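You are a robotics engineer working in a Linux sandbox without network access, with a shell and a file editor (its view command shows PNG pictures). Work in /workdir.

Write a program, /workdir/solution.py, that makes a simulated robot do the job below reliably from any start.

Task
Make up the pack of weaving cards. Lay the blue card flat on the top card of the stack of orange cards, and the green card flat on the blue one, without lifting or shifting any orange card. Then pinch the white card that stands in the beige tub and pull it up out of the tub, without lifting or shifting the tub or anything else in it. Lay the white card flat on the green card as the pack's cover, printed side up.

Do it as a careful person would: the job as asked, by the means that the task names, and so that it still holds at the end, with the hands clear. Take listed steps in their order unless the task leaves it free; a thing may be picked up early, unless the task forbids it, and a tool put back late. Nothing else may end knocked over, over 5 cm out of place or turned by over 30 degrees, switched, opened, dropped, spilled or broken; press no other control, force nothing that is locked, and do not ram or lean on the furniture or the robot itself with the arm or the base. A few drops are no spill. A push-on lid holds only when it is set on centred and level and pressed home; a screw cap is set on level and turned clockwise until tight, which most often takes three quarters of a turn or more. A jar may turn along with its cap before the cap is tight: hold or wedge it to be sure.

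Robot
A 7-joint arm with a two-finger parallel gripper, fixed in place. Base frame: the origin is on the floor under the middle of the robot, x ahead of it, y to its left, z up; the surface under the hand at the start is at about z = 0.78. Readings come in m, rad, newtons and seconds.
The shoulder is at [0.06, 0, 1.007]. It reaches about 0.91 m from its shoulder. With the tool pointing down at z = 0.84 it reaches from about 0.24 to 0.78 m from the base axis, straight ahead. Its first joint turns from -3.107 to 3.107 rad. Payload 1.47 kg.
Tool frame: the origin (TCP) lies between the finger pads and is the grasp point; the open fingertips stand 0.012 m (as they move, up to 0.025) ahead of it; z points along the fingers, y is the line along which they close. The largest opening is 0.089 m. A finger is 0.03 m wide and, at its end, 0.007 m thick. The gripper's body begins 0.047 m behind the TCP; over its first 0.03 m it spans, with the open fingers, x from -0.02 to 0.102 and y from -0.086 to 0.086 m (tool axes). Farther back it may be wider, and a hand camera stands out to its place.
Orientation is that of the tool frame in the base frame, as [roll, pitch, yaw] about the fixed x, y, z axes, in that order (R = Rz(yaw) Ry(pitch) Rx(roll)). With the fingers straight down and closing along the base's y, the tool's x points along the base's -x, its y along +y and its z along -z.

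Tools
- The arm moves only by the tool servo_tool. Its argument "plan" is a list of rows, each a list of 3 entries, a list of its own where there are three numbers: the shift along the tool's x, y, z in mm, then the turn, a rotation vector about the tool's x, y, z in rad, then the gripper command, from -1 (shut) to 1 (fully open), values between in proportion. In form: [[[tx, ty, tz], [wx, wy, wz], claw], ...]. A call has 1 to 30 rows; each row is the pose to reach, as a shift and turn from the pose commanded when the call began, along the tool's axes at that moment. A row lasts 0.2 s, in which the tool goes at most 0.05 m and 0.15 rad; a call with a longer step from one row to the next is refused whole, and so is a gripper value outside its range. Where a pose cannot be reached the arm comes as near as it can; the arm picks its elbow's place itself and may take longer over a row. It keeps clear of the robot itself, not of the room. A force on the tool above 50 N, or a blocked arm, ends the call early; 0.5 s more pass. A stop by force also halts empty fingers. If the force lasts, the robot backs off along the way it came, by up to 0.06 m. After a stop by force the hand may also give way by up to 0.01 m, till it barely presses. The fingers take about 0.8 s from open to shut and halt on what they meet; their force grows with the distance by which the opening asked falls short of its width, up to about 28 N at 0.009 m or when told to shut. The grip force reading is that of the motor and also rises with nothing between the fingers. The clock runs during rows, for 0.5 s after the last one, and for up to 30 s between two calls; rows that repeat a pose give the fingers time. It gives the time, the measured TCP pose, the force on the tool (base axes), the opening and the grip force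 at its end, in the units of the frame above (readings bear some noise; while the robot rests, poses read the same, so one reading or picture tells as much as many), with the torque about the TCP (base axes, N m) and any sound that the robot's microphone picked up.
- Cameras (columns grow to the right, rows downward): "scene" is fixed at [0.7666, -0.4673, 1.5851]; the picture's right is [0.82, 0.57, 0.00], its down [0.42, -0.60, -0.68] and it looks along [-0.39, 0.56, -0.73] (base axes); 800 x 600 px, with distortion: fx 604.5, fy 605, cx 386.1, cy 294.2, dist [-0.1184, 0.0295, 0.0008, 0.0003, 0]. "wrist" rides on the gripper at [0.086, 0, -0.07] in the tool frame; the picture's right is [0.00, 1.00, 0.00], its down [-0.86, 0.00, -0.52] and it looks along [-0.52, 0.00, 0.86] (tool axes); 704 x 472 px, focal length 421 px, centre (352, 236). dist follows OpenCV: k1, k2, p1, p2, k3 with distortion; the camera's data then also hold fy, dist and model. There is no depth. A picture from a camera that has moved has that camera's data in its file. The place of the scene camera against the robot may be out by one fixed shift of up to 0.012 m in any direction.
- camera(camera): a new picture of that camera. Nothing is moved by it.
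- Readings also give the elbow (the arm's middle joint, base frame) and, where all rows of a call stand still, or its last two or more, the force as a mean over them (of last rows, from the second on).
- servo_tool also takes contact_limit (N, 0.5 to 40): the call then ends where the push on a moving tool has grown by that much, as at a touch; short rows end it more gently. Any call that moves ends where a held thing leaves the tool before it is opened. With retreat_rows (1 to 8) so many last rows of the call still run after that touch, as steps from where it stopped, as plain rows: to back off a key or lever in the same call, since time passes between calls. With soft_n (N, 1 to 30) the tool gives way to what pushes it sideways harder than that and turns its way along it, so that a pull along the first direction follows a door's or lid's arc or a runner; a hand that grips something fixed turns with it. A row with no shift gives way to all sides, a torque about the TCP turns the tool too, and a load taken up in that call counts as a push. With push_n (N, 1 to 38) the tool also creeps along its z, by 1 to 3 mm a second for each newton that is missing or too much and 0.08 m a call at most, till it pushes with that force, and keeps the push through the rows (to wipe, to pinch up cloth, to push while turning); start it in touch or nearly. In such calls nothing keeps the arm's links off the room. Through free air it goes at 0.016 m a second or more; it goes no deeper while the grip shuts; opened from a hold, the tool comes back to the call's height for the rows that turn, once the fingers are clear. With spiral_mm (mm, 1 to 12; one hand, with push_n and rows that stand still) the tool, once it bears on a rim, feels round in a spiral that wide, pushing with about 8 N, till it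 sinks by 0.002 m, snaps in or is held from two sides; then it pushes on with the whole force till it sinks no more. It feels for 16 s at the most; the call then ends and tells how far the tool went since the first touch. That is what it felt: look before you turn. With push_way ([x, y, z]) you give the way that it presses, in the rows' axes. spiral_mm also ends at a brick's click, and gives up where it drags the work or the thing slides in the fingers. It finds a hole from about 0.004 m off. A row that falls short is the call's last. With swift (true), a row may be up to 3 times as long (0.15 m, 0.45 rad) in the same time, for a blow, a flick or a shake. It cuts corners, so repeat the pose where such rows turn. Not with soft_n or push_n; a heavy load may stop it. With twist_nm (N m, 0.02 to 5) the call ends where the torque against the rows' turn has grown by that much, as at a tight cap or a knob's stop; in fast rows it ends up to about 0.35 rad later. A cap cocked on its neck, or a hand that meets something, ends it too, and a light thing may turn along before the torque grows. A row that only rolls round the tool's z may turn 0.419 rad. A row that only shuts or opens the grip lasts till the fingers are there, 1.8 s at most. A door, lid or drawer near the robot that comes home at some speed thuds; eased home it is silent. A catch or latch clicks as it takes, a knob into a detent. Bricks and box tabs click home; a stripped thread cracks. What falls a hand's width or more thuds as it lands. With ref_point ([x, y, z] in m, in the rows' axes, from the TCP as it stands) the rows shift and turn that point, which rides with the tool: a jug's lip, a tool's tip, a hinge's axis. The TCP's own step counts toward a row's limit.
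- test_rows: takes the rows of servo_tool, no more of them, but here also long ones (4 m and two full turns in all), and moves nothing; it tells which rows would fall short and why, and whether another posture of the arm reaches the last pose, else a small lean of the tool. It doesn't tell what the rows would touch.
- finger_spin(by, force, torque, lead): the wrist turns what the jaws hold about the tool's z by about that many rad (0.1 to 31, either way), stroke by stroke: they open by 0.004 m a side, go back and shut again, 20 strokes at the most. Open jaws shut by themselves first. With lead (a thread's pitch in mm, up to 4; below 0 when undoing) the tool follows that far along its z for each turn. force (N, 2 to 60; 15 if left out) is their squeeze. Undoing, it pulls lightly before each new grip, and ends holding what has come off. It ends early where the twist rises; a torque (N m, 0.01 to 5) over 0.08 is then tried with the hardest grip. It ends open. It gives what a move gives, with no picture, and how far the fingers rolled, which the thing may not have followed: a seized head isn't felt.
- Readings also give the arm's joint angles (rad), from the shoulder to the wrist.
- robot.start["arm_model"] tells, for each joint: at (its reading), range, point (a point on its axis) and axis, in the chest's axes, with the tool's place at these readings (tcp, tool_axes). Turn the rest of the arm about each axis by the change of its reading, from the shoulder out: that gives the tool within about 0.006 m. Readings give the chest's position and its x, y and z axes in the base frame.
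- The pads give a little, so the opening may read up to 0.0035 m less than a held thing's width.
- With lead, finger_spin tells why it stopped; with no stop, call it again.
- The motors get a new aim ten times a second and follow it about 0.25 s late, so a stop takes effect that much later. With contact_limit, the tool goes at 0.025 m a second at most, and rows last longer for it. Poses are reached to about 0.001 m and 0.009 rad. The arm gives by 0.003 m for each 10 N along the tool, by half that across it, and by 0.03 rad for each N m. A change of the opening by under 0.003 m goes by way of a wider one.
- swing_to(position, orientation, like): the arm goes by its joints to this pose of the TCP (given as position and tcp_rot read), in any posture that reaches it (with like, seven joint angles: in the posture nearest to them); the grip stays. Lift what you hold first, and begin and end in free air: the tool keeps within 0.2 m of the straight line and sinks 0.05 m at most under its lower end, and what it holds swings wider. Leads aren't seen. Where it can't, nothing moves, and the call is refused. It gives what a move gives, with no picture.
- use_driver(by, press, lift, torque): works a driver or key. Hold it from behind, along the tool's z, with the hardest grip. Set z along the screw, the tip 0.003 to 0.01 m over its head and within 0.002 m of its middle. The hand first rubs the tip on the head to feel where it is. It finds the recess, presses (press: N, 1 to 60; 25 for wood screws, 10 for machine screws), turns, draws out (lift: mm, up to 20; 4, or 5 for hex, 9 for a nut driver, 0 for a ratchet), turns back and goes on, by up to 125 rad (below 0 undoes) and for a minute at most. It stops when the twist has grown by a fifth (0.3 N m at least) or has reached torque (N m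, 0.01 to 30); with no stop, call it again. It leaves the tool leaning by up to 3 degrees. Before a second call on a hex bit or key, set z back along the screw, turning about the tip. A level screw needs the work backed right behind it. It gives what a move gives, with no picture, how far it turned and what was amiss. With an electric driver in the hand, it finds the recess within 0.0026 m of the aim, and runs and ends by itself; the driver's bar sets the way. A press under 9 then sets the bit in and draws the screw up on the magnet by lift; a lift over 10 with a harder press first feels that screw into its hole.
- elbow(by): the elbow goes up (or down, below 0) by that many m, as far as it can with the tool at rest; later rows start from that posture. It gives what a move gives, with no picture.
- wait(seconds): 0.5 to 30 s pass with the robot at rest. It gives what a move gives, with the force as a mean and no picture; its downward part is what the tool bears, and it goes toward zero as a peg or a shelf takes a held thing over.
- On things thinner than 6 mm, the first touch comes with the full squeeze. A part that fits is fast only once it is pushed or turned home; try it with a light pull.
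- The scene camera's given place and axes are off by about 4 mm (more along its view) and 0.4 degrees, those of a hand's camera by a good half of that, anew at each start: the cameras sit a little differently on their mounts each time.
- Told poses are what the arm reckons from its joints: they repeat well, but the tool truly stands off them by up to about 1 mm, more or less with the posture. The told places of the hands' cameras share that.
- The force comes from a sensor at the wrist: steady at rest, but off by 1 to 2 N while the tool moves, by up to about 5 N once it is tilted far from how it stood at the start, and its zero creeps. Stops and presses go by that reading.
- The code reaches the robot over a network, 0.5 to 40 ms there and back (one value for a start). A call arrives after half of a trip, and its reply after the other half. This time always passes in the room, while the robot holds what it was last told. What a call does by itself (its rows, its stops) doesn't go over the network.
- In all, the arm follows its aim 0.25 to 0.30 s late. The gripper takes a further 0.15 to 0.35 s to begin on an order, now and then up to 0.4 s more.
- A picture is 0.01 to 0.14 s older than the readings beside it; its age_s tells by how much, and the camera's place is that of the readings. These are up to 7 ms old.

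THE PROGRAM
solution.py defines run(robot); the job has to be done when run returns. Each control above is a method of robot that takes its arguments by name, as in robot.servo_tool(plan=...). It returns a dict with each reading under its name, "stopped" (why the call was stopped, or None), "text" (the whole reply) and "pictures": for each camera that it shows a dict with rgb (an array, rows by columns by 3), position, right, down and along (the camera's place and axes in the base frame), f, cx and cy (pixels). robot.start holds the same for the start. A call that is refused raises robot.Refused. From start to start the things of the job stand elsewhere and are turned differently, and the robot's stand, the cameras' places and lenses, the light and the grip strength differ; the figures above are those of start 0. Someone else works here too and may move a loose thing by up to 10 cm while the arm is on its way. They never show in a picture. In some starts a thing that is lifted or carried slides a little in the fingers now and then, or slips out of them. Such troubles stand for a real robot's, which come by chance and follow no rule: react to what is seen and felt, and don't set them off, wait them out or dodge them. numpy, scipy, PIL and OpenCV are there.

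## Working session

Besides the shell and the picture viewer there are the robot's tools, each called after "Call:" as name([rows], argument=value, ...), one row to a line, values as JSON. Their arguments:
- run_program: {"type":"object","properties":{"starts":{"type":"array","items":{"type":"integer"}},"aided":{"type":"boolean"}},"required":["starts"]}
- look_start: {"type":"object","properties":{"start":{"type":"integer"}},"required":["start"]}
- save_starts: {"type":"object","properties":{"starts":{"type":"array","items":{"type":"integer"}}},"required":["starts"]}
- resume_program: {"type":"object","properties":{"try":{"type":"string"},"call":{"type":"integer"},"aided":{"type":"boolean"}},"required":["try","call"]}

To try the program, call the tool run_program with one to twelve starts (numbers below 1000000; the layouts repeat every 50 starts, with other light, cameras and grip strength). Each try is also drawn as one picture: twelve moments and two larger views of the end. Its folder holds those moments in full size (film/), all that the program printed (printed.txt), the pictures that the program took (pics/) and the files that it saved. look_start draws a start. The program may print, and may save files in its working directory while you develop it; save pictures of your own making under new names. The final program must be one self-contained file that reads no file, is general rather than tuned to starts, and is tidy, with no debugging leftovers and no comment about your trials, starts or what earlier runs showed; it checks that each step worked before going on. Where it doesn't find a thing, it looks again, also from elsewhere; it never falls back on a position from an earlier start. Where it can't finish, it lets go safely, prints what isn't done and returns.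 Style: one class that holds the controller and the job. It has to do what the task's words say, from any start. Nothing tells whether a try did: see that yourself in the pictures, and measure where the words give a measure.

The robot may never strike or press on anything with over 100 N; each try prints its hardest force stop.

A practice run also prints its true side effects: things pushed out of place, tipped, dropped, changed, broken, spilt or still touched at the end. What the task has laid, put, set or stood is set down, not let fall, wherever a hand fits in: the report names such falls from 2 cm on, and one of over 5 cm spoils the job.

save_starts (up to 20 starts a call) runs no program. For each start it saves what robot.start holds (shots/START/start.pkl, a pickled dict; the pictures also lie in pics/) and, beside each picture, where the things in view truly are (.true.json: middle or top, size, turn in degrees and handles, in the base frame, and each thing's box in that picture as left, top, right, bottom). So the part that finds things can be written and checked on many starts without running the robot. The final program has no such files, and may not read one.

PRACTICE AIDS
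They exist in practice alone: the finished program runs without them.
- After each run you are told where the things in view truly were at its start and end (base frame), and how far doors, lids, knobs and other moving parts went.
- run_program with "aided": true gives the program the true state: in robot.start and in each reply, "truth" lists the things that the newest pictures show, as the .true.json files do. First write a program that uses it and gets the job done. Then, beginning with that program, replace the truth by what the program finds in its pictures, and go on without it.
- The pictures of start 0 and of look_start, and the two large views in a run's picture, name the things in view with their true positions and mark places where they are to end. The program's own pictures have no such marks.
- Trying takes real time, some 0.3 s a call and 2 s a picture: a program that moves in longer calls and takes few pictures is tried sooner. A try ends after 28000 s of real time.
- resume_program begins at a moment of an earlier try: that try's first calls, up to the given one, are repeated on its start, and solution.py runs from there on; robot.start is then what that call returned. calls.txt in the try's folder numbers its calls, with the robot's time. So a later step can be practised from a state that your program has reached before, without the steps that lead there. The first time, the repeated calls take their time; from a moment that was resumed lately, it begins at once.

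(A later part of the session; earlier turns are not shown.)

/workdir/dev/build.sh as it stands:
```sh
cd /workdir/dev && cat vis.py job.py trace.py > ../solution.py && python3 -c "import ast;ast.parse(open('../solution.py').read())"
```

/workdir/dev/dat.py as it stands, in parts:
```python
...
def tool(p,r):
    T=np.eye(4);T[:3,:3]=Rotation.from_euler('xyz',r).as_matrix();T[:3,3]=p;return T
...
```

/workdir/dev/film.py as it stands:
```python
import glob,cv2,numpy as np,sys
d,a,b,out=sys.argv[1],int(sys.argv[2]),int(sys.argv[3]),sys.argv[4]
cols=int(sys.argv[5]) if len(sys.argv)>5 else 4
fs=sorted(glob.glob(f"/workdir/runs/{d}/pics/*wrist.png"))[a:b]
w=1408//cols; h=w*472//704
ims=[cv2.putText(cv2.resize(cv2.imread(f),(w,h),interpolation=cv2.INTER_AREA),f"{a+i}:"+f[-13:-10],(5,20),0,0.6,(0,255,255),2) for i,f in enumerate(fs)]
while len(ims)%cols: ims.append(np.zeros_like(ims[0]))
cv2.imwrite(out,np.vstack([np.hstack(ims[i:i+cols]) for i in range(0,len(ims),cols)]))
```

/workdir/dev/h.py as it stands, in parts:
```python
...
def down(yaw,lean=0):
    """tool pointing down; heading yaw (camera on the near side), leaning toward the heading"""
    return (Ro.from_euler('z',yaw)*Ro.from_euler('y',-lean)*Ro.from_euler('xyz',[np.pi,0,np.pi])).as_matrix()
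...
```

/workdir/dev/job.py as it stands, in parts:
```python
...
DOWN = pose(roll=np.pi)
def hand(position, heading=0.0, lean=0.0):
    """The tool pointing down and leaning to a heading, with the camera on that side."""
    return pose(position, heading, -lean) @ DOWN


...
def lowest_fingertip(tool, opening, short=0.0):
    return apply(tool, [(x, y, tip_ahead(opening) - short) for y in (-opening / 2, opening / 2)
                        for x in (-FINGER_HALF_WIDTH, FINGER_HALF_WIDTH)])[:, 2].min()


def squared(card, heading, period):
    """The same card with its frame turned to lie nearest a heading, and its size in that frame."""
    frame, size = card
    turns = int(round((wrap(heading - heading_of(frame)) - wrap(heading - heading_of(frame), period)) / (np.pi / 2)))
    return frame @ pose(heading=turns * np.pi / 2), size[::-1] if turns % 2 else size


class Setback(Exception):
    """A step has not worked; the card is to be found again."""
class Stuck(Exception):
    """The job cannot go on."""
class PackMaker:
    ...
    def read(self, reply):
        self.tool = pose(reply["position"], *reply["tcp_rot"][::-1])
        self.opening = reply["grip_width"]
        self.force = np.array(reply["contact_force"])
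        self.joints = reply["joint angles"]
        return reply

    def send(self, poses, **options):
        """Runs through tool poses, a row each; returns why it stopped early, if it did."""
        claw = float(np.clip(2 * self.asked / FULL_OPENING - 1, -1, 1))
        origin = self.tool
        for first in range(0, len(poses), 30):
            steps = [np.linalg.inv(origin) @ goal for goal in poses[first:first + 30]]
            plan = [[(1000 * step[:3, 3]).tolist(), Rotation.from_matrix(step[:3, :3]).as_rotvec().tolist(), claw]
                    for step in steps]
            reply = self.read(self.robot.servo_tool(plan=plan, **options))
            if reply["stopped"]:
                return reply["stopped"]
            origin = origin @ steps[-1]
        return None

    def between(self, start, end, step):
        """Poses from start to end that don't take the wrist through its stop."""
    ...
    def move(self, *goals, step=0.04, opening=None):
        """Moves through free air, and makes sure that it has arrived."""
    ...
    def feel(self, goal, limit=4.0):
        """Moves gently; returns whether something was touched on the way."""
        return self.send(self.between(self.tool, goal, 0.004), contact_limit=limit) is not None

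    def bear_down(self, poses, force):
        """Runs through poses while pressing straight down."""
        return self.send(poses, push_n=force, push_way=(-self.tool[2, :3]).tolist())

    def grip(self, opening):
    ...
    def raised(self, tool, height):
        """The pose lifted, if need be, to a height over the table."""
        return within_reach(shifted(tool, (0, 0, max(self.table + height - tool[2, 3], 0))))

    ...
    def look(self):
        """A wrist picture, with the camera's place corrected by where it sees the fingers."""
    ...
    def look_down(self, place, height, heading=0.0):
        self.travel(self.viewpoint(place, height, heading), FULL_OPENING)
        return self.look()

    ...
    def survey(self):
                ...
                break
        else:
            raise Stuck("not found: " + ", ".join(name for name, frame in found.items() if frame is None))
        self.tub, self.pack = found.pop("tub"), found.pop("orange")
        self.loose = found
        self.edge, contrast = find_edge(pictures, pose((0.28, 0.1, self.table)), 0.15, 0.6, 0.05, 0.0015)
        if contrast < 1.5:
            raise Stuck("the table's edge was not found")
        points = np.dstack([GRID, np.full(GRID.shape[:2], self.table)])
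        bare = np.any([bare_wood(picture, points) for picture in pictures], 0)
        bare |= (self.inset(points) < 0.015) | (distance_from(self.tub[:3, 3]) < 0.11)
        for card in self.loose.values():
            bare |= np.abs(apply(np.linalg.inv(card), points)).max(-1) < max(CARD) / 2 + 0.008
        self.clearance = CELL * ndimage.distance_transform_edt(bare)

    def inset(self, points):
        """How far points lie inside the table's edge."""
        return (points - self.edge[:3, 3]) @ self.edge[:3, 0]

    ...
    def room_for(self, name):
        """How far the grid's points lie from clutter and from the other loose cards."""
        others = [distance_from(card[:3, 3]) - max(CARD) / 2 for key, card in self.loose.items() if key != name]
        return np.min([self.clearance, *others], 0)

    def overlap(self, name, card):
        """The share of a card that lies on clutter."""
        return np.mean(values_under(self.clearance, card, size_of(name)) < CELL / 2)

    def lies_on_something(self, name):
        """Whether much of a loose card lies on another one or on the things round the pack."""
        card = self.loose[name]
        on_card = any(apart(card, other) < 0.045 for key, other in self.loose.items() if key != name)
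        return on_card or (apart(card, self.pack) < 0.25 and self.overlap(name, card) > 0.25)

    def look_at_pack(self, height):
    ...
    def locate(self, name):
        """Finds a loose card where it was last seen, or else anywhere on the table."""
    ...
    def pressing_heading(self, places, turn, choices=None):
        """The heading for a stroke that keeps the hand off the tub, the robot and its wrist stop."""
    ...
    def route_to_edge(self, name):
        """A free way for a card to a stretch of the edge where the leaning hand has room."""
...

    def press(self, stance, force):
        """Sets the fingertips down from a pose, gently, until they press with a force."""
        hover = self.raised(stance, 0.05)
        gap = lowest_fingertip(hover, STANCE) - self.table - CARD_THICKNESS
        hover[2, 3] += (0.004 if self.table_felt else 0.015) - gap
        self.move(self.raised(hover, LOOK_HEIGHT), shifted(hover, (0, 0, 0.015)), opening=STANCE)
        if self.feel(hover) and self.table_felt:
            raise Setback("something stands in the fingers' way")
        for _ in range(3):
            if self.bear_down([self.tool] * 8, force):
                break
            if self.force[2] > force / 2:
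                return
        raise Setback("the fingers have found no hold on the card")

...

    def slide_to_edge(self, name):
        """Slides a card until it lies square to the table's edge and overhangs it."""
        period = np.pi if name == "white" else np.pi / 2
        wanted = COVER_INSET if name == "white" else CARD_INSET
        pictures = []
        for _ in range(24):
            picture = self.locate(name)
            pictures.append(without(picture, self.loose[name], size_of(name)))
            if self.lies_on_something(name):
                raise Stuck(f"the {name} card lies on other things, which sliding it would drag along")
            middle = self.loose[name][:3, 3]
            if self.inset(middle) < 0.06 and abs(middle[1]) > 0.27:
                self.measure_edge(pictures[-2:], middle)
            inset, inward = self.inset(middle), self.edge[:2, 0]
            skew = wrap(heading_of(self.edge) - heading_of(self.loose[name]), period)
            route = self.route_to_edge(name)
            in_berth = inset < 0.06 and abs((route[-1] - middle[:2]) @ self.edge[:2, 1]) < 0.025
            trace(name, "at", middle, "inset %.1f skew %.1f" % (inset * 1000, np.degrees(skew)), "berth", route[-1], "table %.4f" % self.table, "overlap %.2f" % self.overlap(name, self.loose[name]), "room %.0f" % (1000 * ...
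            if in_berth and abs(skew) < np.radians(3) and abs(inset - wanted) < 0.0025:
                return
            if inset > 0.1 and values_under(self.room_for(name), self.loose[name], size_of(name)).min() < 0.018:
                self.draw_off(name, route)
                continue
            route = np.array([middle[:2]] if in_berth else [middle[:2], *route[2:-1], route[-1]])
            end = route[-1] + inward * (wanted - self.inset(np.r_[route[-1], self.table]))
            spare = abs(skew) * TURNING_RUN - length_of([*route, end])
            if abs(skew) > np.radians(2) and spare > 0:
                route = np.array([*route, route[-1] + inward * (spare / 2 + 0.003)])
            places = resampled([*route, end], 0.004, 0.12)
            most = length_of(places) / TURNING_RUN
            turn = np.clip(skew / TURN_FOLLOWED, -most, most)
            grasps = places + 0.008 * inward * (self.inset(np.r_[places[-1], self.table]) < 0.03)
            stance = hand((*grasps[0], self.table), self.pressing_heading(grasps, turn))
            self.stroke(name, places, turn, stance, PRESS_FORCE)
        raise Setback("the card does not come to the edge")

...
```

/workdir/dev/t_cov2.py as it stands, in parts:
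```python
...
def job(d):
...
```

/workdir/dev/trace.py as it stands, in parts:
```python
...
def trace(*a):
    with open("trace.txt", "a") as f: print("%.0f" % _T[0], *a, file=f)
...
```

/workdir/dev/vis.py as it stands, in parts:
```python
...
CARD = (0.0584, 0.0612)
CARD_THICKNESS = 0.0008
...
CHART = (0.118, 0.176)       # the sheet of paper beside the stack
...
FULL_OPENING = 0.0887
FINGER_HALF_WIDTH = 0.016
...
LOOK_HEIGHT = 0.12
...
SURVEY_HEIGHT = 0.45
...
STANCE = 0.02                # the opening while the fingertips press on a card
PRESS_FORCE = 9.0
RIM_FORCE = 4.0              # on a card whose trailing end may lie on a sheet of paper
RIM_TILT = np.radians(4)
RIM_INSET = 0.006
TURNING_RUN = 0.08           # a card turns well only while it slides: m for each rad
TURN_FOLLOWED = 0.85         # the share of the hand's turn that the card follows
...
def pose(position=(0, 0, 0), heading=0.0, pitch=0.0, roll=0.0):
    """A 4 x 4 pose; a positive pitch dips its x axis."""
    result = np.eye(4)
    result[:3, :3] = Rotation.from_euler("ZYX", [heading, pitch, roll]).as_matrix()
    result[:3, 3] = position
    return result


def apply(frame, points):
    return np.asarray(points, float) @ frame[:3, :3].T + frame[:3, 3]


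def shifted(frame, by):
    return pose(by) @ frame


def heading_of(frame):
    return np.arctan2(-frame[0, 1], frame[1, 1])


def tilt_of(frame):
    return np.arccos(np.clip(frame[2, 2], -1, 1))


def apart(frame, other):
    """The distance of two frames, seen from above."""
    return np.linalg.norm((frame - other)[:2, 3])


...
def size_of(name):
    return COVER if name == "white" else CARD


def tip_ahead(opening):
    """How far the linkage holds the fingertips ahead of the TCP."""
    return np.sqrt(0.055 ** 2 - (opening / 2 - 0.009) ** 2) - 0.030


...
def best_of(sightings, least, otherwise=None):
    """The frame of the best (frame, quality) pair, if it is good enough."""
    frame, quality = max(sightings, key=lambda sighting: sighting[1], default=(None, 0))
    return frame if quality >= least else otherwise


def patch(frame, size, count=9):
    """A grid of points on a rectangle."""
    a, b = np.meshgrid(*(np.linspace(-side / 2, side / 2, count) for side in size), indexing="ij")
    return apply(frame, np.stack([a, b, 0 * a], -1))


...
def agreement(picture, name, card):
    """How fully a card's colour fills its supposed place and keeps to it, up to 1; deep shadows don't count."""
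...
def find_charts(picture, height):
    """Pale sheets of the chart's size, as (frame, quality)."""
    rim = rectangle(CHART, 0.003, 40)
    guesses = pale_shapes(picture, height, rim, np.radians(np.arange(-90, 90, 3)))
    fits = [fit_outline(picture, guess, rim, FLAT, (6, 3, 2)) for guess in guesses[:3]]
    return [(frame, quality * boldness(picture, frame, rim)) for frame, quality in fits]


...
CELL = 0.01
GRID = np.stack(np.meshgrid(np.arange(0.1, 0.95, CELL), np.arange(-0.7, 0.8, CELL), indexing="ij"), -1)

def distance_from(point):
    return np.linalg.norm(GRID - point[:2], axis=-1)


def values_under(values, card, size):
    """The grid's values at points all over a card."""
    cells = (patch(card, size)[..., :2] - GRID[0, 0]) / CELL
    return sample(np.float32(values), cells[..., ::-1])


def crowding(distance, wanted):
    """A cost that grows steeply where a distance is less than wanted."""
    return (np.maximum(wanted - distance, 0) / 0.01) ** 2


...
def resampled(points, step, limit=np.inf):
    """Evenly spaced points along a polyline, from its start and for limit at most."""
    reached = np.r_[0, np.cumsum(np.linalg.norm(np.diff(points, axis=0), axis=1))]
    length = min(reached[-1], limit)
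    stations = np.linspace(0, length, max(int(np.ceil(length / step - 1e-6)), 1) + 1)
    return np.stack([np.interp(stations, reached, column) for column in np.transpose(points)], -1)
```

```bash
cd /workdir/dev && grep -n "RIM_\|CHART" head.py vis.py job.py; cat final.sh; cat head.py; python3 - <<'E'
import re
v=open('vis.py').read(); j=open('job.py').read()
both={'v':v,'j':j}
def rep(a,b,n=1):
    hits=[k for k in both if a in both[k]]
    assert len(hits)==1,(a,hits)
    k=hits[0]; assert both[k].count(a)==n,(a,both[k].count(a))
    both[k]=both[k].replace(a,b)
rep('''RIM_FORCE = 4.0              # on a card whose trailing end may lie on a sheet of paper
RIM_TILT = np.radians(4)
RIM_INSET = 0.006
''','''PIN_STANCE = 0.004           # the opening as they come down on a sheet, behind a card
PIN_BEHIND = 0.014           # their middle, from the card's edge
PIN_FORCE = 5.0
SWEEP = 0.044                # how far they then spread
''')
rep('''def distance_from(point):''','''def grid_at(height):
    return np.dstack([GRID, np.full(GRID.shape[:2], height)])


def distance_from(point):''')
rep('np.dstack([GRID, np.full(GRID.shape[:2], self.table)])','grid_at(self.table)',3)
rep('''def crowding(distance, wanted):''','''def depth_within(sheet, points):
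    """How far points lie inside the outline of a (frame, size); less than 0 outside it."""
    frame, size = sheet
    return np.min(np.divide(size, 2) - np.abs(apply(np.linalg.inv(frame), points)[..., :2]), -1)


def crowding(distance, wanted):''')
rep('''    def send(self, poses, **options):
        """Runs through tool poses, a row each; returns why it stopped early, if it did."""
        claw = float(np.clip(2 * self.asked / FULL_OPENING - 1, -1, 1))
        origin = self.tool
''','''    def send(self, poses, openings=None, **options):
        """Runs through tool poses, a row each; returns why it stopped early, if it did."""
        openings = [self.asked] * len(poses) if openings is None else openings
        claws = np.clip(2 * np.array(openings) / FULL_OPENING - 1, -1, 1).tolist()
        origin, self.asked = self.tool, openings[-1]
''')
rep('''                    for step in steps]
''','''                    for step, claw in zip(steps, claws[first:])]
''')
rep('''    def bear_down(self, poses, force):
        """Runs through poses while pressing straight down."""
        return self.send(poses, push_n=force, push_way=(-self.tool[2, :3]).tolist())
''','''    def bear_down(self, poses, force, openings=None):
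        """Runs through poses while pressing straight down."""
        return self.send(poses, openings, push_n=force, push_way=(-self.tool[2, :3]).tolist())
''')
rep('''    def lies_on_something(self, name):
        """Whether much of a loose card lies on another one or on the things round the pack."""
        card = self.loose[name]
        on_card = any(apart(card, other) < 0.045 for key, other in self.loose.items() if key != name)
        return on_card or (apart(card, self.pack) < 0.25 and self.overlap(name, card) > 0.25)
''','''    def sheet_under(self, name):
        """The other card or the chart, as (frame, size), if a loose card lies on it or all but touches it."""
        card = self.loose[name]
        charts = find_charts(self.look_down(card[:3, 3], SURVEY_HEIGHT), self.table)
        chart = best_of([(frame, quality) for frame, quality in charts if apart(frame, card) < 0.2], 0.6)
        sheets = [(other, CARD) for key, other in self.loose.items() if key != name]
        for sheet in sheets if chart is None else [*sheets, (chart, CHART)]:
            if depth_within(sheet, patch(card, size_of(name))).max() > -0.003:
                return sheet
        return None
''')
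a=both['j'].index('    def press(self, stance, force):'); b=both['j'].index('    def slide_to_edge(self, name):')
both['j']=both['j'][:a]+'''    def press(self, stance, opening, force):
        """Sets the fingertips down from a pose, gently, until they press with a force."""
        hover = self.raised(stance, 0.05)
        gap = lowest_fingertip(hover, opening) - self.table - CARD_THICKNESS
        hover[2, 3] += (0.004 if self.table_felt else 0.015) - gap
        self.move(self.raised(hover, LOOK_HEIGHT), shifted(hover, (0, 0, 0.015)), opening=opening)
        if self.feel(hover) and self.table_felt:
            raise Setback("something stands in the fingers' way")
        for _ in range(3):
            if self.bear_down([self.tool] * 8, force):
                break
            if self.force[2] > force / 2:
                return
        raise Setback("the fingers have found no hold")

    def lift_off(self):
        self.send(self.between(self.tool, shifted(self.tool, (0, 0, 0.012)), 0.003))
        self.move(self.raised(self.tool, LOOK_HEIGHT))

    def stroke(self, name, places, turn):
        """Slides a card through places and turns it, under the fingertips.

        If the card has been moved away meanwhile, they only lift again. The
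        first upright press on a card also tells the table's height.
        """
        grasps = places + 0.008 * self.edge[:2, 0] * (self.inset(np.r_[places[-1], self.table]) < 0.03)
        self.press(hand((*grasps[0], self.table), self.pressing_heading(grasps, turn)), STANCE, PRESS_FORCE)
        if agreement(self.look(), name, self.loose[name]) > (0.6 if name == "white" else 0.75):
            if tilt_of(self.tool @ DOWN) < 0.03 and not self.table_felt:
                self.table = self.tool[2, 3] - tip_ahead(self.opening) - CARD_THICKNESS
                self.table_felt = True
            motions = [pose((*place, 0), angle) @ pose((*-places[0], 0))
                       for place, angle in zip(places[1:], np.linspace(0, turn, len(places))[1:])]
            self.bear_down([motion @ self.tool for motion in motions], PRESS_FORCE)
            self.loose[name] = motions[-1] @ self.loose[name]
        self.lift_off()

    def way_off(self, name, sheet):
        """A loose card as (frame, size), with its x axis along the freest way to push it off a sheet."""
        points = grid_at(self.table)
        taken = (self.room_for(name) < CELL / 2) & (depth_within(sheet, points) < -0.015)
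        taken |= (self.inset(points) < 0.01) | (distance_from(self.tub[:3, 3]) < 0.1)
        room = CELL * ndimage.distance_transform_edt(~taken)

        def cost(choice):
            card, size = choice
            fingers, pushed = card @ pose((-size[0] / 2 - PIN_BEHIND, 0, 0)), card @ pose((SWEEP, 0, 0))
            return (np.maximum(depth_within(sheet, patch(pushed, size)) + 0.02, 0).mean() / 0.005
                    + crowding(values_under(room, fingers, (0.02, 2 * FINGER_HALF_WIDTH)).min(), 0.02)
                    + crowding(values_under(room, pushed, size).min(), 0.02))

        return min((squared((self.loose[name], size_of(name)), heading_of(self.loose[name]) + turn, np.pi / 2)
                    for turn in np.radians([0, 90, 180, 270])), key=cost)

    def push_off(self, name, sheet):
        """Pushes a card off a sheet, which it would drag along if it were pressed.

        The fingers come down behind the card and spread: one stays and holds
        the sheet, the other pushes the card by its edge.
        """
        card, size = self.way_off(name, sheet)
        way, across = card[:3, 0], heading_of(card) + np.pi / 2
        place = card[:3, 3] - way * (size[0] / 2 + PIN_BEHIND)
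        heading = self.pressing_heading(np.array([place, place + way * SWEEP / 2]), 0.0, (across, across + np.pi))
        self.press(hand(place, heading), PIN_STANCE, PIN_FORCE)
        openings = PIN_STANCE + np.repeat(np.linspace(0, SWEEP, 13)[1:], 2)
        shifts = [way * (opening - PIN_STANCE) / 2 + (0, 0, tip_ahead(opening) - tip_ahead(PIN_STANCE))
                  for opening in openings]
        self.bear_down([shifted(self.tool, shift) for shift in shifts], PIN_FORCE, openings)
        self.loose[name] = shifted(self.loose[name], way * SWEEP)
        self.lift_off()

    def draw_off(self, name):
        """Gets a card away, without turning it, from what lies beside or beneath it."""
        sheet = self.sheet_under(name)
        self.locate(name)
        card = self.loose[name]
        if sheet is not None:
            self.push_off(name, sheet)
        elif apart(card, self.pack) < 0.25 and self.overlap(name, card) > 0.25:
            raise Stuck(f"the {name} card lies on other things, which sliding it would drag along")
        else:
            route = self.route_to_edge(name)
            self.stroke(name, resampled([card[:2, 3], *route[3:], route[-1]], 0.004, 0.06), 0.0)

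'''+both['j'][b:]
rep('''            if self.lies_on_something(name):
                raise Stuck(f"the {name} card lies on other things, which sliding it would drag along")
            middle = self.loose[name][:3, 3]
''','''            middle = self.loose[name][:3, 3]
            room = values_under(self.room_for(name), self.loose[name], size_of(name)).min()
            if room < (0.022 if self.inset(middle) > 0.1 else 0):
                self.draw_off(name)
                continue
''')
rep('''            if inset > 0.1 and values_under(self.room_for(name), self.loose[name], size_of(name)).min() < 0.018:
                self.draw_off(name, route)
                continue
''','')
rep('''            turn = np.clip(skew / TURN_FOLLOWED, -most, most)
            grasps = places + 0.008 * inward * (self.inset(np.r_[places[-1], self.table]) < 0.03)
            stance = hand((*grasps[0], self.table), self.pressing_heading(grasps, turn))
            self.stroke(name, places, turn, stance, PRESS_FORCE)
''','''            self.stroke(name, places, np.clip(skew / TURN_FOLLOWED, -most, most))
''')
open('vis.py','w').write(both['v']); open('job.py','w').write(both['j'])
E
cd /workdir; sh dev/final.sh; sh dev/build.sh
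```

```text
vis.py:13:CHART = (0.118, 0.176)       # the sheet of paper beside the stack
vis.py:41:RIM_FORCE = 4.0              # on a card whose trailing end may lie on a sheet of paper
vis.py:42:RIM_TILT = np.radians(4)
vis.py:43:RIM_INSET = 0.006
vis.py:458:    rim = rectangle(CHART, 0.003, 40)
job.py:409:        rim, outward = card @ pose((size[0] / 2, 0, 0), 0, RIM_TILT), heading_of(card)
job.py:411:        stance = rim @ hand((-RIM_INSET - FINGER_HALF_WIDTH, 0, tip_ahead(STANCE)), heading - outward)
job.py:412:        self.stroke(name, places, 0.0, stance, RIM_FORCE)
cd /workdir/dev && (cat head.py vis.py; grep -v '^ *trace(' job.py) > ../solution.py && python3 lint.py
"""Makes up the pack of weaving cards.

The wrist camera finds the table's edge, the cards, the stack and the tub. A
card that lies flat is slid under the fingertips until it overhangs the edge,
pinched there by its two sides and set down on the pack. The white card is
pinched by its sides over the rim of the tub, drawn up and set down likewise.
Each step is checked in a picture, and a card that gets away is fetched again.
"""
1330 lines
```

Call:
run_program(starts=[40])

```text
start 40: the program ran to its end; ended at 242 s after 168 calls; force stops 0; side effects: none; picture: runs/073_start40/film.png
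truly, at the start (base frame, m): blue card blank middle [0.413, 0.349, 0.78], turned -19.0 degrees; weaving card middle [0.749, 0.321, 0.789], turned -83.0 degrees; green card blank middle [0.559, 0.286, 0.781], turned -88.0 degrees; pasteboard stock card middle [0.381, 0.014, 0.845], turned 39.0 degrees; waste tub middle [0.402, 0.031, 0.828], turned -51.0 degrees; brass bead bangle middle [0.402, 0.031, 0.787], turned -51.0 degrees; blue bead jar lid middle [0.35, -0.41, 0.837], turned -90.0 degrees; bead dish middle [0.5, -0.37, 0.796], turned -90.0 degrees; blue bead jar middle [0.35, -0.41, 0.81], turned -90.0 degrees
truly, at the end (base frame, m): pasteboard stock card middle [0.749, 0.321, 0.792], turned 7.0 degrees; waste tub middle [0.402, 0.031, 0.828], turned -51.0 degrees; brass bead bangle middle [0.402, 0.031, 0.787], turned -51.0 degrees; bead box lid middle [0.671, 0.173, 0.805], turned to -0.0 degrees (shut 0.0, open 170.0); red bead box middle [0.671, 0.17, 0.792], turned -91.0 degrees; black bead bag middle [0.78, 0.115, 0.786], turned -90.0 degrees; bead scale tare button middle [0.654, -0.275, 0.799], slid to -0.0 (shut 0.0, open 0.002); measuring jug middle [0.81, -0.078, 0.852], turned 180.0 degrees; gold bugle bead bag middle [0.78, 0.166, 0.783], turned -90.0 degrees; threading chart middle [0.625, 0.371, 0.78], its own corners [[0.568, 0.46, 0.78], [0.564, 0.284, 0.78], [0.682, 0.281, 0.78], [0.686, 0.457, 0.78]], 100% lying open; bead scale middle [0.74, -0.22, 0.789], turned -90.0 degrees; bead dish middle [0.5, -0.37, 0.796], turned -90.0 degrees; clear seed bead bag middle [0.782, 0.232, 0.783], turned -90.0 degrees
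truly, parts that move: bead scale tare button slides from 0 (shut) to 2 (open) mm: -0 at the start, -0 to -0 on the way, -0 at the end; bead box lid turns from 0 (shut) to 170 (open) degrees: -0 at the start, -0 to -0 on the way, -0 at the end
The pack is made up: blue, green and the white cover.
```

```bash
cd /workdir; python3 dev/film.py 073_start40 17 29 /tmp/f.png 4; cat runs/073_start40/trace.txt | head -40
```

```text
15 cast [-0.041 -0.007]
20 on pack top orange [-0.64  -0.32   1.219]
20 edge [0.27 0.1  0.78] tub [0.402 0.03  0.875] pack [0.749 0.32  0.791] 6.5263089160183485
25 blue at [0.414 0.349 0.781] inset 143.3 skew 18.8 berth [0.31 0.37] table 0.7800 overlap 0.00 room 89
40 blue at [0.312 0.367 0.781] inset 40.6 skew 1.0 berth [0.31 0.37] table 0.7799 overlap 0.00 room 66
50 blue at [0.282 0.367 0.781] inset 10.9 skew 0.8 berth [0.31 0.37] table 0.7799 overlap 0.00 room 66
58 blue at [0.28  0.366 0.781] inset 8.4 skew -0.3 berth [0.31 0.37] table 0.7799 overlap 0.00 room 66
65 before pinch [0.064 0.414 0.   ] q 1.00
69 pinch 0.0607 of 0.0612 [0.  1.2 1. ]
72 hold [ 0.199 -0.571  0.923] [ 0.115  0.404 -0.079] q 1.00 w 0.0607
77 hold [-0.005 -0.002 -0.01 ] [-0.08  -0.1   -0.029] q 1.00 w 0.0607
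77 dip 10.5 lacking -0.0
78 hold [ 0.057 -0.011  0.084] [-0.092  0.15   0.056] q 1.00 w 0.0607
78 dip 11.0 lacking -0.4
79 down [0.645 0.768 0.309] [0.4 1.1 0.6] [0.126, 0.915, 0.494, 1.363, -0.93, 0.639, 0.929]
85 on pack top orange None
85 laid blue [(array([-1.422,  0.736,  0.   ]), 0, 1.0)]
117 green at [0.519 0.283 0.781] inset 248.4 skew -2.1 berth [0.31 0.37] table 0.7799 overlap 0.00 room 36
133 green at [0.433 0.315 0.781] inset 162.4 skew 0.4 berth [0.31 0.37] table 0.7799 overlap 0.00 room 94
148 green at [0.343 0.356 0.781] inset 71.5 skew 1.0 berth [0.31 0.37] table 0.7799 overlap 0.00 room 57
159 green at [0.289 0.368 0.781] inset 17.6 skew 1.7 berth [0.31 0.37] table 0.7799 overlap 0.00 room 68
168 green at [0.28  0.368 0.781] inset 8.3 skew -0.2 berth [0.31 0.37] table 0.7799 overlap 0.00 room 69
176 before pinch [-0.73   0.417  0.   ] q 1.00
180 pinch 0.0580 of 0.0584 [0.2 1.4 1.3]
184 hold [ 0.255 -0.215  0.472] [ 0.25  -1.58   0.268] q 0.97 w 0.0580
188 hold [0.022 0.086 0.054] [-0.587  0.248 -0.102] q 1.00 w 0.0580
188 dip 10.5 lacking -0.4
190 hold [0.053 0.025 0.012] [-0.396  0.05   0.035] q 0.97 w 0.0580
190 dip 10.5 lacking -0.2
191 down [-0.387 -0.627 -0.265] [0.1 1.  1. ] [0.12, 0.909, 0.489, 1.367, -0.883, 0.632, 0.902]
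196 on pack top blue None
196 laid green [(array([-0.605, -0.5  ,  0.   ]), 0, 1.0)]
202 tub [0.78, 0.01, 0.01]
202 cover [0.382 0.014 0.848] [39.05  59.767] q 1.00 True edge on False [0.077, -0.496, 0.012, 2.449, -0.017, 0.967, 0.103]
207 cover close [0.382 0.014 0.846] q 0.97 59.8567281640441 True
212 pinch 0.0760 of 0.0764 [0.8 0.  0.2]
216 hold [-0.057 -0.283  0.288] [ 0.977 -0.595 -0.027] q 1.00 w 0.0760
219 hold [ 0.034 -0.003  0.072] [-0.214  0.158 -0.032] q 0.96 w 0.0760
225 hold [ 0.033 -0.047 -0.019] [ 0.071 -0.147 -0.086] q 0.96 w 0.0760
225 dip 0.0 lacking -0.0
```

View /tmp/f.png

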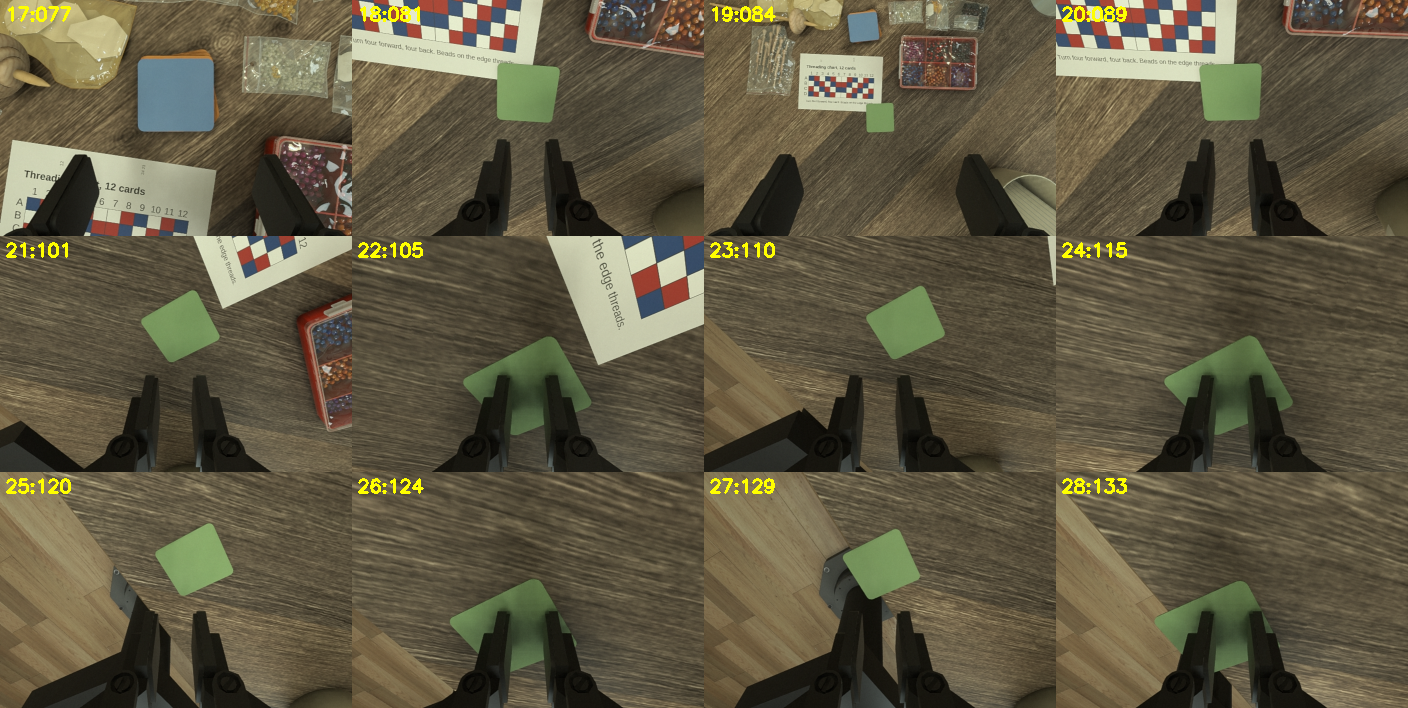

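```bash
cd /workdir && python3 - <<'E'
j=open('dev/job.py').read()
a='''        card = self.loose[name]
        if sheet is not None:
            self.push_off(name, sheet)
'''
b='''        card = self.loose[name]
        trace(name, "DRAW OFF", card[:3, 3], None if sheet is None else (sheet[0][:3, 3], np.degrees(heading_of(sheet[0])), sheet[1], "depth", 1000 * depth_within(sheet, patch(card, size_of(name))).max(), "way", np.degrees(heading_of(self.way_off(name, sheet)[0]))))
        if sheet is not None:
            self.push_off(name, sheet)
'''
assert j.count(a)==1
open('dev/job.py','w').write(j.replace(a,b))
E
sh dev/build.sh
```

```text
(no output)
```

Call:
run_program(starts=[234,200,211,217,212,95,218,225])

```text
start 234: the program ran to its end; ended at 273 s after 190 calls; force stops 0; side effects: none; picture: runs/074_start234/film.png
truly, at the start (base frame, m): blue card blank middle [0.366, 0.399, 0.78], turned 125.0 degrees; weaving card middle [0.699, 0.321, 0.789], turned -83.0 degrees; green card blank middle [0.497, 0.382, 0.781], turned 36.0 degrees; pasteboard stock card middle [0.349, 0.094, 0.845], turned 146.0 degrees; waste tub middle [0.327, 0.109, 0.828], turned 55.0 degrees
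truly, at the end (base frame, m): pasteboard stock card middle [0.698, 0.321, 0.792], turned 7.0 degrees; waste tub middle [0.327, 0.109, 0.828], turned 55.0 degrees; brass bead bangle middle [0.327, 0.109, 0.787], turned 55.0 degrees; bead box lid middle [0.621, 0.173, 0.805], turned to -0.0 degrees (shut 0.0, open 170.0); red bead box middle [0.621, 0.17, 0.792], turned -91.0 degrees; threading chart middle [0.576, 0.362, 0.78], its own corners [[0.529, 0.457, 0.78], [0.506, 0.283, 0.78], [0.623, 0.267, 0.78], [0.646, 0.442, 0.78]], 100% lying open; black bead bag middle [0.73, 0.115, 0.786], turned -90.0 degrees; gold bugle bead bag middle [0.73, 0.166, 0.783], turned -90.0 degrees; clear seed bead bag middle [0.732, 0.232, 0.783], turned -90.0 degrees; measuring jug middle [0.76, -0.078, 0.852], turned 180.0 degrees
truly, parts that move: bead scale tare button slides from 0 (shut) to 2 (open) mm: -0 at the start, -0 to -0 on the way, -0 at the end; bead box lid turns from 0 (shut) to 170 (open) degrees: -0 at the start, -0 to -0 on the way, -0 at the end
The green card: it has moved.
The pack is made up: blue, green and the white cover.

start 200: the program ran to its end; ended at 274 s after 184 calls; force stops 0; side effects: none; picture: runs/074_start200/film.png
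truly, at the start (base frame, m): blue card blank middle [0.542, 0.303, 0.781], turned 158.0 degrees; weaving card middle [0.749, 0.221, 0.789], turned -83.0 degrees; green card blank middle [0.546, 0.132, 0.78], turned 41.0 degrees; pasteboard stock card middle [0.397, -0.17, 0.845], turned 85.0 degrees; waste tub middle [0.399, -0.143, 0.828], turned -5.0 degrees; brass bead bangle middle [0.399, -0.143, 0.787], turned -5.0 degrees; bead scale tare button middle [0.654, -0.375, 0.799], slid to -0.0 (shut 0.0, open 0.002); bead dish middle [0.5, -0.47, 0.796], turned -90.0 degrees; blue bead jar lid middle [0.35, -0.51, 0.837], turned -90.0 degrees; blue bead jar middle [0.35, -0.51, 0.81], turned -90.0 degrees; bead scale middle [0.74, -0.32, 0.789], turned -90.0 degrees; measuring jug middle [0.81, -0.178, 0.852], turned 180.0 degrees; bead box lid middle [0.671, 0.073, 0.805], turned to -0.0 degrees (shut 0.0, open 170.0); red bead box middle [0.671, 0.07, 0.792], turned -91.0 degrees; resin pendant mould middle [0.64, -0.51, 0.785], turned -82.0 degrees
truly, at the end (base frame, m): pasteboard stock card middle [0.749, 0.22, 0.792], turned 6.0 degrees; waste tub middle [0.399, -0.143, 0.828], turned -5.0 degrees; brass bead bangle middle [0.399, -0.143, 0.787], turned -5.0 degrees; bead box lid middle [0.671, 0.073, 0.805], turned to -0.0 degrees (shut 0.0, open 170.0); bead scale tare button middle [0.654, -0.375, 0.799], slid to -0.0 (shut 0.0, open 0.002); red bead box middle [0.671, 0.07, 0.792], turned -91.0 degrees; bead dish middle [0.5, -0.47, 0.796], turned -90.0 degrees; blue bead jar lid middle [0.35, -0.51, 0.837], turned -90.0 degrees; blue bead jar middle [0.35, -0.51, 0.81], turned -90.0 degrees; bead scale middle [0.74, -0.32, 0.789], turned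 -90.0 degrees; measuring jug middle [0.81, -0.178, 0.852], turned 180.0 degrees; black bead bag middle [0.78, 0.015, 0.786], turned -90.0 degrees
truly, parts that move: bead scale tare button slides from 0 (shut) to 2 (open) mm: -0 at the start, -0 to -0 on the way, -0 at the end; bead box lid turns from 0 (shut) to 170 (open) degrees: -0 at the start, -0 to -0 on the way, -0 at the end
The pack is made up: blue, green and the white cover.

start 211: the program ran to its end; ended at 283 s after 198 calls; force stops 0; side effects: none; picture: runs/074_start211/film.png
truly, at the start (base frame, m): blue card blank middle [0.481, 0.286, 0.78], turned 59.0 degrees; weaving card middle [0.699, 0.271, 0.789], turned -83.0 degrees; green card blank middle [0.365, 0.223, 0.78], turned -66.0 degrees; pasteboard stock card middle [0.377, -0.114, 0.845], turned 59.0 degrees; waste tub middle [0.391, -0.091, 0.828], turned -31.0 degrees; brass bead bangle middle [0.391, -0.091, 0.787], turned -31.0 degrees; bead box lid middle [0.621, 0.123, 0.805], turned to -0.0 degrees (shut 0.0, open 170.0); red bead box middle [0.621, 0.12, 0.792], turned -91.0 degrees; black bead bag middle [0.73, 0.065, 0.786], turned -90.0 degrees; gold bugle bead bag middle [0.73, 0.116, 0.783], turned -90.0 degrees; measuring jug middle [0.76, -0.128, 0.852], turned 180.0 degrees; clear seed bead bag middle [0.732, 0.182, 0.783], turned -90.0 degrees; threading chart middle [0.583, 0.32, 0.78], its own corners [[0.527, 0.41, 0.78], [0.521, 0.234, 0.78], [0.639, 0.23, 0.78], [0.645, 0.406, 0.78]], 100% lying open; weaving card middle [0.699, 0.272, 0.788], turned -83.0 degrees; large pompom ring middle [0.803, 0.049, 0.781], turned -90.0 degrees; small pompom ring middle [0.806, 0.052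, 0.783], turned -90.0 degrees
truly, at the end (base frame, m): pasteboard stock card middle [0.698, 0.271, 0.792], turned 7.0 degrees; waste tub middle [0.391, -0.092, 0.828], turned -31.0 degrees; brass bead bangle middle [0.391, -0.092, 0.787], turned -31.0 degrees; bead box lid middle [0.621, 0.123, 0.805], turned to -0.0 degrees (shut 0.0, open 170.0); bead scale tare button middle [0.604, -0.325, 0.799], slid to -0.0 (shut 0.0, open 0.002); red bead box middle [0.621, 0.12, 0.792], turned -91.0 degrees; bead scale middle [0.69, -0.27, 0.789], turned -90.0 degrees; bead dish middle [0.45, -0.42, 0.796], turned -90.0 degrees; measuring jug middle [0.76, -0.128, 0.852], turned 180.0 degrees; black bead bag middle [0.73, 0.065, 0.786], turned -90.0 degrees; blue bead jar lid middle [0.3, -0.46, 0.837], turned -90.0 degrees; blue bead jar middle [0.3, -0.46, 0.81], turned -90.0 degrees; gold bugle bead bag middle [0.73, 0.116, 0.783], turned -90.0 degrees; resin pendant mould middle [0.59, -0.46, 0.785], turned -82.0 degrees; large pompom ring middle [0.803, 0.049, 0.781], turned -90.0 degrees; small pompom ring middle [0.806, 0.052, 0.783], turned -90.0 degrees
truly, parts that move: bead box lid turns from 0 (shut) to 170 (open) degrees: -0 at the start, -0 to -0 on the way, -0 at the end; bead scale tare button slides from 0 (shut) to 2 (open) mm: -0 at the start, -0 to -0 on the way, -0 at the end
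The blue card: the fingers have missed it.
The pack is made up: blue, green and the white cover.

start 217: the program ran to its end; ended at 263 s after 182 calls; force stops 0; side effects: none; picture: runs/074_start217/film.png
truly, at the start (base frame, m): blue card blank middle [0.527, 0.185, 0.78], turned 131.0 degrees; weaving card middle [0.749, 0.221, 0.789], turned -83.0 degrees; green card blank middle [0.315, 0.126, 0.78], turned -150.0 degrees; pasteboard stock card middle [0.356, -0.057, 0.845], turned -165.0 degrees; waste tub middle [0.33, -0.064, 0.828], turned 105.0 degrees; brass bead bangle middle [0.33, -0.064, 0.787], turned 105.0 degrees; bead box lid middle [0.671, 0.073, 0.805], turned to -0.0 degrees (shut 0.0, open 170.0); red bead box middle [0.671, 0.07, 0.792], turned -91.0 degrees; black bead bag middle [0.78, 0.015, 0.786], turned -90.0 degrees
truly, at the end (base frame, m): pasteboard stock card middle [0.749, 0.22, 0.792], turned 6.0 degrees; waste tub middle [0.33, -0.064, 0.828], turned 105.0 degrees; brass bead bangle middle [0.33, -0.064, 0.787], turned 105.0 degrees; bead box lid middle [0.671, 0.073, 0.805], turned to -0.0 degrees (shut 0.0, open 170.0); red bead box middle [0.671, 0.07, 0.792], turned -91.0 degrees; black bead bag middle [0.78, 0.015, 0.786], turned -90.0 degrees; bead scale tare button middle [0.654, -0.375, 0.799], slid to -0.0 (shut 0.0, open 0.002)
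truly, parts that move: bead box lid turns from 0 (shut) to 170 (open) degrees: -0 at the start, -0 to -0 on the way, -0 at the end; bead scale tare button slides from 0 (shut) to 2 (open) mm: -0 at the start, -0 to -0 on the way, -0 at the end
The pack is made up: blue, green and the white cover.

start 212: the program ran to its end; ended at 225 s after 160 calls; force stops 0; side effects: none; picture: runs/074_start212/film.png
truly, at the start (base frame, m): blue card blank middle [0.54, 0.389, 0.78], turned -7.0 degrees; weaving card middle [0.749, 0.321, 0.789], turned -83.0 degrees; green card blank middle [0.351, 0.347, 0.78], turned -127.0 degrees; pasteboard stock card middle [0.399, 0.093, 0.845], turned -28.0 degrees; waste tub middle [0.422, 0.08, 0.828], turned -118.0 degrees; brass bead bangle middle [0.422, 0.08, 0.787], turned -118.0 degrees; bead box lid middle [0.671, 0.173, 0.805], turned to -0.0 degrees (shut 0.0, open 170.0)
truly, at the end (base frame, m): pasteboard stock card middle [0.749, 0.32, 0.792], turned 7.0 degrees; waste tub middle [0.422, 0.08, 0.828], turned -118.0 degrees; brass bead bangle middle [0.422, 0.08, 0.787], turned -118.0 degrees; bead box lid middle [0.671, 0.173, 0.805], turned to -0.0 degrees (shut 0.0, open 170.0); red bead box middle [0.671, 0.17, 0.792], turned -91.0 degrees; black bead bag middle [0.78, 0.115, 0.786], turned -90.0 degrees; threading chart middle [0.632, 0.371, 0.78], its own corners [[0.575, 0.46, 0.78], [0.571, 0.284, 0.78], [0.689, 0.282, 0.78], [0.693, 0.458, 0.78]], 100% lying open; gold bugle bead bag middle [0.78, 0.166, 0.783], turned -90.0 degrees; clear seed bead bag middle [0.782, 0.232, 0.783], turned -90.0 degrees; measuring jug middle [0.81, -0.078, 0.852], turned 180.0 degrees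; weaving card middle [0.752, 0.32, 0.783], turned -80.0 degrees; weaving card middle [0.753, 0.319, 0.781], turned -77.0 degrees; weaving card middle [0.753, 0.319, 0.78], turned -73.0 degrees; large pompom ring middle [0.853, 0.099, 0.781], turned -90.0 degrees
truly, parts that move: bead box lid turns from 0 (shut) to 170 (open) degrees: -0 at the start, -0 to -0 on the way, -0 at the end; bead scale tare button slides from 0 (shut) to 2 (open) mm: -0 at the start, -0 to -0 on the way, -0 at the end
The pack is made up: blue, green and the white cover.

start 95: the program ran to its end; ended at 212 s after 151 calls; force stops 0; side effects: none; picture: runs/074_start95/film.png
truly, at the start (base frame, m): blue card blank middle [0.343, 0.589, 0.78], turned 91.0 degrees; weaving card middle [0.749, 0.321, 0.789], turned -83.0 degrees; green card blank middle [0.558, 0.251, 0.78], turned 161.0 degrees; pasteboard stock card middle [0.507, -0.163, 0.845], turned 111.0 degrees; waste tub middle [0.498, -0.138, 0.828], turned 21.0 degrees; brass bead bangle middle [0.498, -0.138, 0.787], turned 21.0 degrees; blue bead jar lid middle [0.35, -0.41, 0.837], turned -90.0 degrees; bead dish middle [0.5, -0.37, 0.796], turned -90.0 degrees; blue bead jar middle [0.35, -0.41, 0.81], turned -90.0 degrees; bead scale tare button middle [0.654, -0.275, 0.799], slid to -0.0 (shut 0.0, open 0.002)
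truly, at the end (base frame, m): pasteboard stock card middle [0.75, 0.322, 0.792], turned 9.0 degrees; waste tub middle [0.498, -0.138, 0.828], turned 21.0 degrees; brass bead bangle middle [0.498, -0.138, 0.787], turned 21.0 degrees; bead scale tare button middle [0.654, -0.275, 0.799], slid to -0.0 (shut 0.0, open 0.002); bead dish middle [0.5, -0.37, 0.796], turned -90.0 degrees; blue bead jar lid middle [0.35, -0.41, 0.837], turned -90.0 degrees; bead scale middle [0.74, -0.22, 0.789], turned -90.0 degrees; blue bead jar middle [0.35, -0.41, 0.81], turned -90.0 degrees; measuring jug middle [0.81, -0.078, 0.852], turned -180.0 degrees; bead box lid middle [0.671, 0.173, 0.805], turned to -0.0 degrees (shut 0.0, open 170.0); red bead box middle [0.671, 0.17, 0.792], turned -91.0 degrees; black bead bag middle [0.78, 0.115, 0.786], turned -90.0 degrees
truly, parts that move: bead scale tare button slides from 0 (shut) to 2 (open) mm: -0 at the start, -0 to -0 on the way, -0 at the end; bead box lid turns from 0 (shut) to 170 (open) degrees: -0 at the start, -0 to -0 on the way, -0 at the end
The pack is made up: blue, green and the white cover.

start 218: the program ran to its end; ended at 243 s after 169 calls; force stops 0; side effects: none; picture: runs/074_start218/film.png
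truly, at the start (base frame, m): blue card blank middle [0.461, 0.47, 0.78], turned 87.0 degrees; weaving card middle [0.749, 0.221, 0.789], turned -83.0 degrees; green card blank middle [0.534, 0.156, 0.78], turned 88.0 degrees; pasteboard stock card middle [0.397, -0.199, 0.845], turned -12.0 degrees; waste tub middle [0.423, -0.204, 0.828], turned -102.0 degrees; brass bead bangle middle [0.423, -0.204, 0.787], turned -102.0 degrees; bead scale tare button middle [0.654, -0.375, 0.799], slid to -0.0 (shut 0.0, open 0.002); bead dish middle [0.5, -0.47, 0.796], turned -90.0 degrees; blue bead jar lid middle [0.35, -0.51, 0.837], turned -90.0 degrees; bead scale middle [0.74, -0.32, 0.789], turned -90.0 degrees; bead box lid middle [0.671, 0.073, 0.805], turned to -0.0 degrees (shut 0.0, open 170.0); measuring jug middle [0.81, -0.178, 0.852], turned 180.0 degrees; blue bead jar middle [0.35, -0.51, 0.81], turned -90.0 degrees; red bead box middle [0.671, 0.07, 0.792], turned -91.0 degrees; resin pendant mould middle [0.64, -0.51, 0.785], turned -82.0 degrees; black bead bag middle [0.78, 0.015, 0.786], turned -90.0 degrees
truly, at the end (base frame, m): pasteboard stock card middle [0.749, 0.221, 0.792], turned 7.0 degrees; waste tub middle [0.423, -0.204, 0.828], turned -102.0 degrees; brass bead bangle middle [0.423, -0.204, 0.787], turned -102.0 degrees; bead dish middle [0.5, -0.47, 0.796], turned -90.0 degrees; bead scale tare button middle [0.654, -0.375, 0.799], slid to -0.0 (shut 0.0, open 0.002); bead scale middle [0.74, -0.32, 0.789], turned -90.0 degrees; bead box lid middle [0.671, 0.073, 0.805], turned to -0.0 degrees (shut 0.0, open 170.0); red bead box middle [0.671, 0.07, 0.792], turned -91.0 degrees; resin pendant mould middle [0.64, -0.51, 0.785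], turned -82.0 degrees; measuring jug middle [0.81, -0.178, 0.852], turned 180.0 degrees; red bead jar lid middle [0.37, -0.63, 0.837], turned -90.0 degrees; red bead jar middle [0.37, -0.63, 0.81], turned -90.0 degrees; black bead bag middle [0.78, 0.015, 0.786], turned -90.0 degrees
truly, parts that move: bead scale tare button slides from 0 (shut) to 2 (open) mm: -0 at the start, -0 to -0 on the way, -0 at the end; bead box lid turns from 0 (shut) to 170 (open) degrees: -0 at the start, -0 to -0 on the way, -0 at the end
The pack is made up: blue, green and the white cover.

start 225: the program ran to its end; ended at 220 s after 159 calls; force stops 0; side effects: none; picture: runs/074_start225/film.png
truly, at the start (base frame, m): blue card blank middle [0.53, 0.327, 0.78], turned -107.0 degrees; weaving card middle [0.749, 0.271, 0.789], turned -83.0 degrees; green card blank middle [0.405, 0.302, 0.78], turned -93.0 degrees; pasteboard stock card middle [0.461, -0.049, 0.845], turned -136.0 degrees; waste tub middle [0.442, -0.068, 0.828], turned 134.0 degrees; brass bead bangle middle [0.442, -0.068, 0.787], turned 134.0 degrees; bead box lid middle [0.671, 0.123, 0.805], turned to -0.0 degrees (shut 0.0, open 170.0); red bead box middle [0.671, 0.12, 0.792], turned -91.0 degrees; bead scale tare button middle [0.654, -0.325, 0.799], slid to -0.0 (shut 0.0, open 0.002); measuring jug middle [0.81, -0.128, 0.852], turned -180.0 degrees; bead dish middle [0.5, -0.42, 0.796], turned -90.0 degrees; bead scale middle [0.74, -0.27, 0.789], turned -90.0 degrees; black bead bag middle [0.78, 0.065, 0.786], turned -90.0 degrees
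truly, at the end (base frame, m): pasteboard stock card middle [0.748, 0.271, 0.792], turned 7.0 degrees; waste tub middle [0.442, -0.068, 0.828], turned 134.0 degrees; brass bead bangle middle [0.442, -0.068, 0.787], turned 134.0 degrees; bead box lid middle [0.671, 0.123, 0.805], turned to -0.0 degrees (shut 0.0, open 170.0); red bead box middle [0.671, 0.12, 0.792], turned -91.0 degrees; bead dish middle [0.5, -0.42, 0.796], turned -90.0 degrees; bead scale middle [0.74, -0.27, 0.789], turned -90.0 degrees; black bead bag middle [0.78, 0.065, 0.786], turned -90.0 degrees; measuring jug middle [0.81, -0.128, 0.852], turned -180.0 degrees; gold bugle bead bag middle [0.78, 0.116, 0.783], turned -90.0 degrees
truly, parts that move: bead box lid turns from 0 (shut) to 170 (open) degrees: -0 at the start, -0 to -0 on the way, -0 at the end; bead scale tare button slides from 0 (shut) to 2 (open) mm: -0 at the start, -0 to -0 on the way, -0 at the end
The pack is made up: blue, green and the white cover.
```

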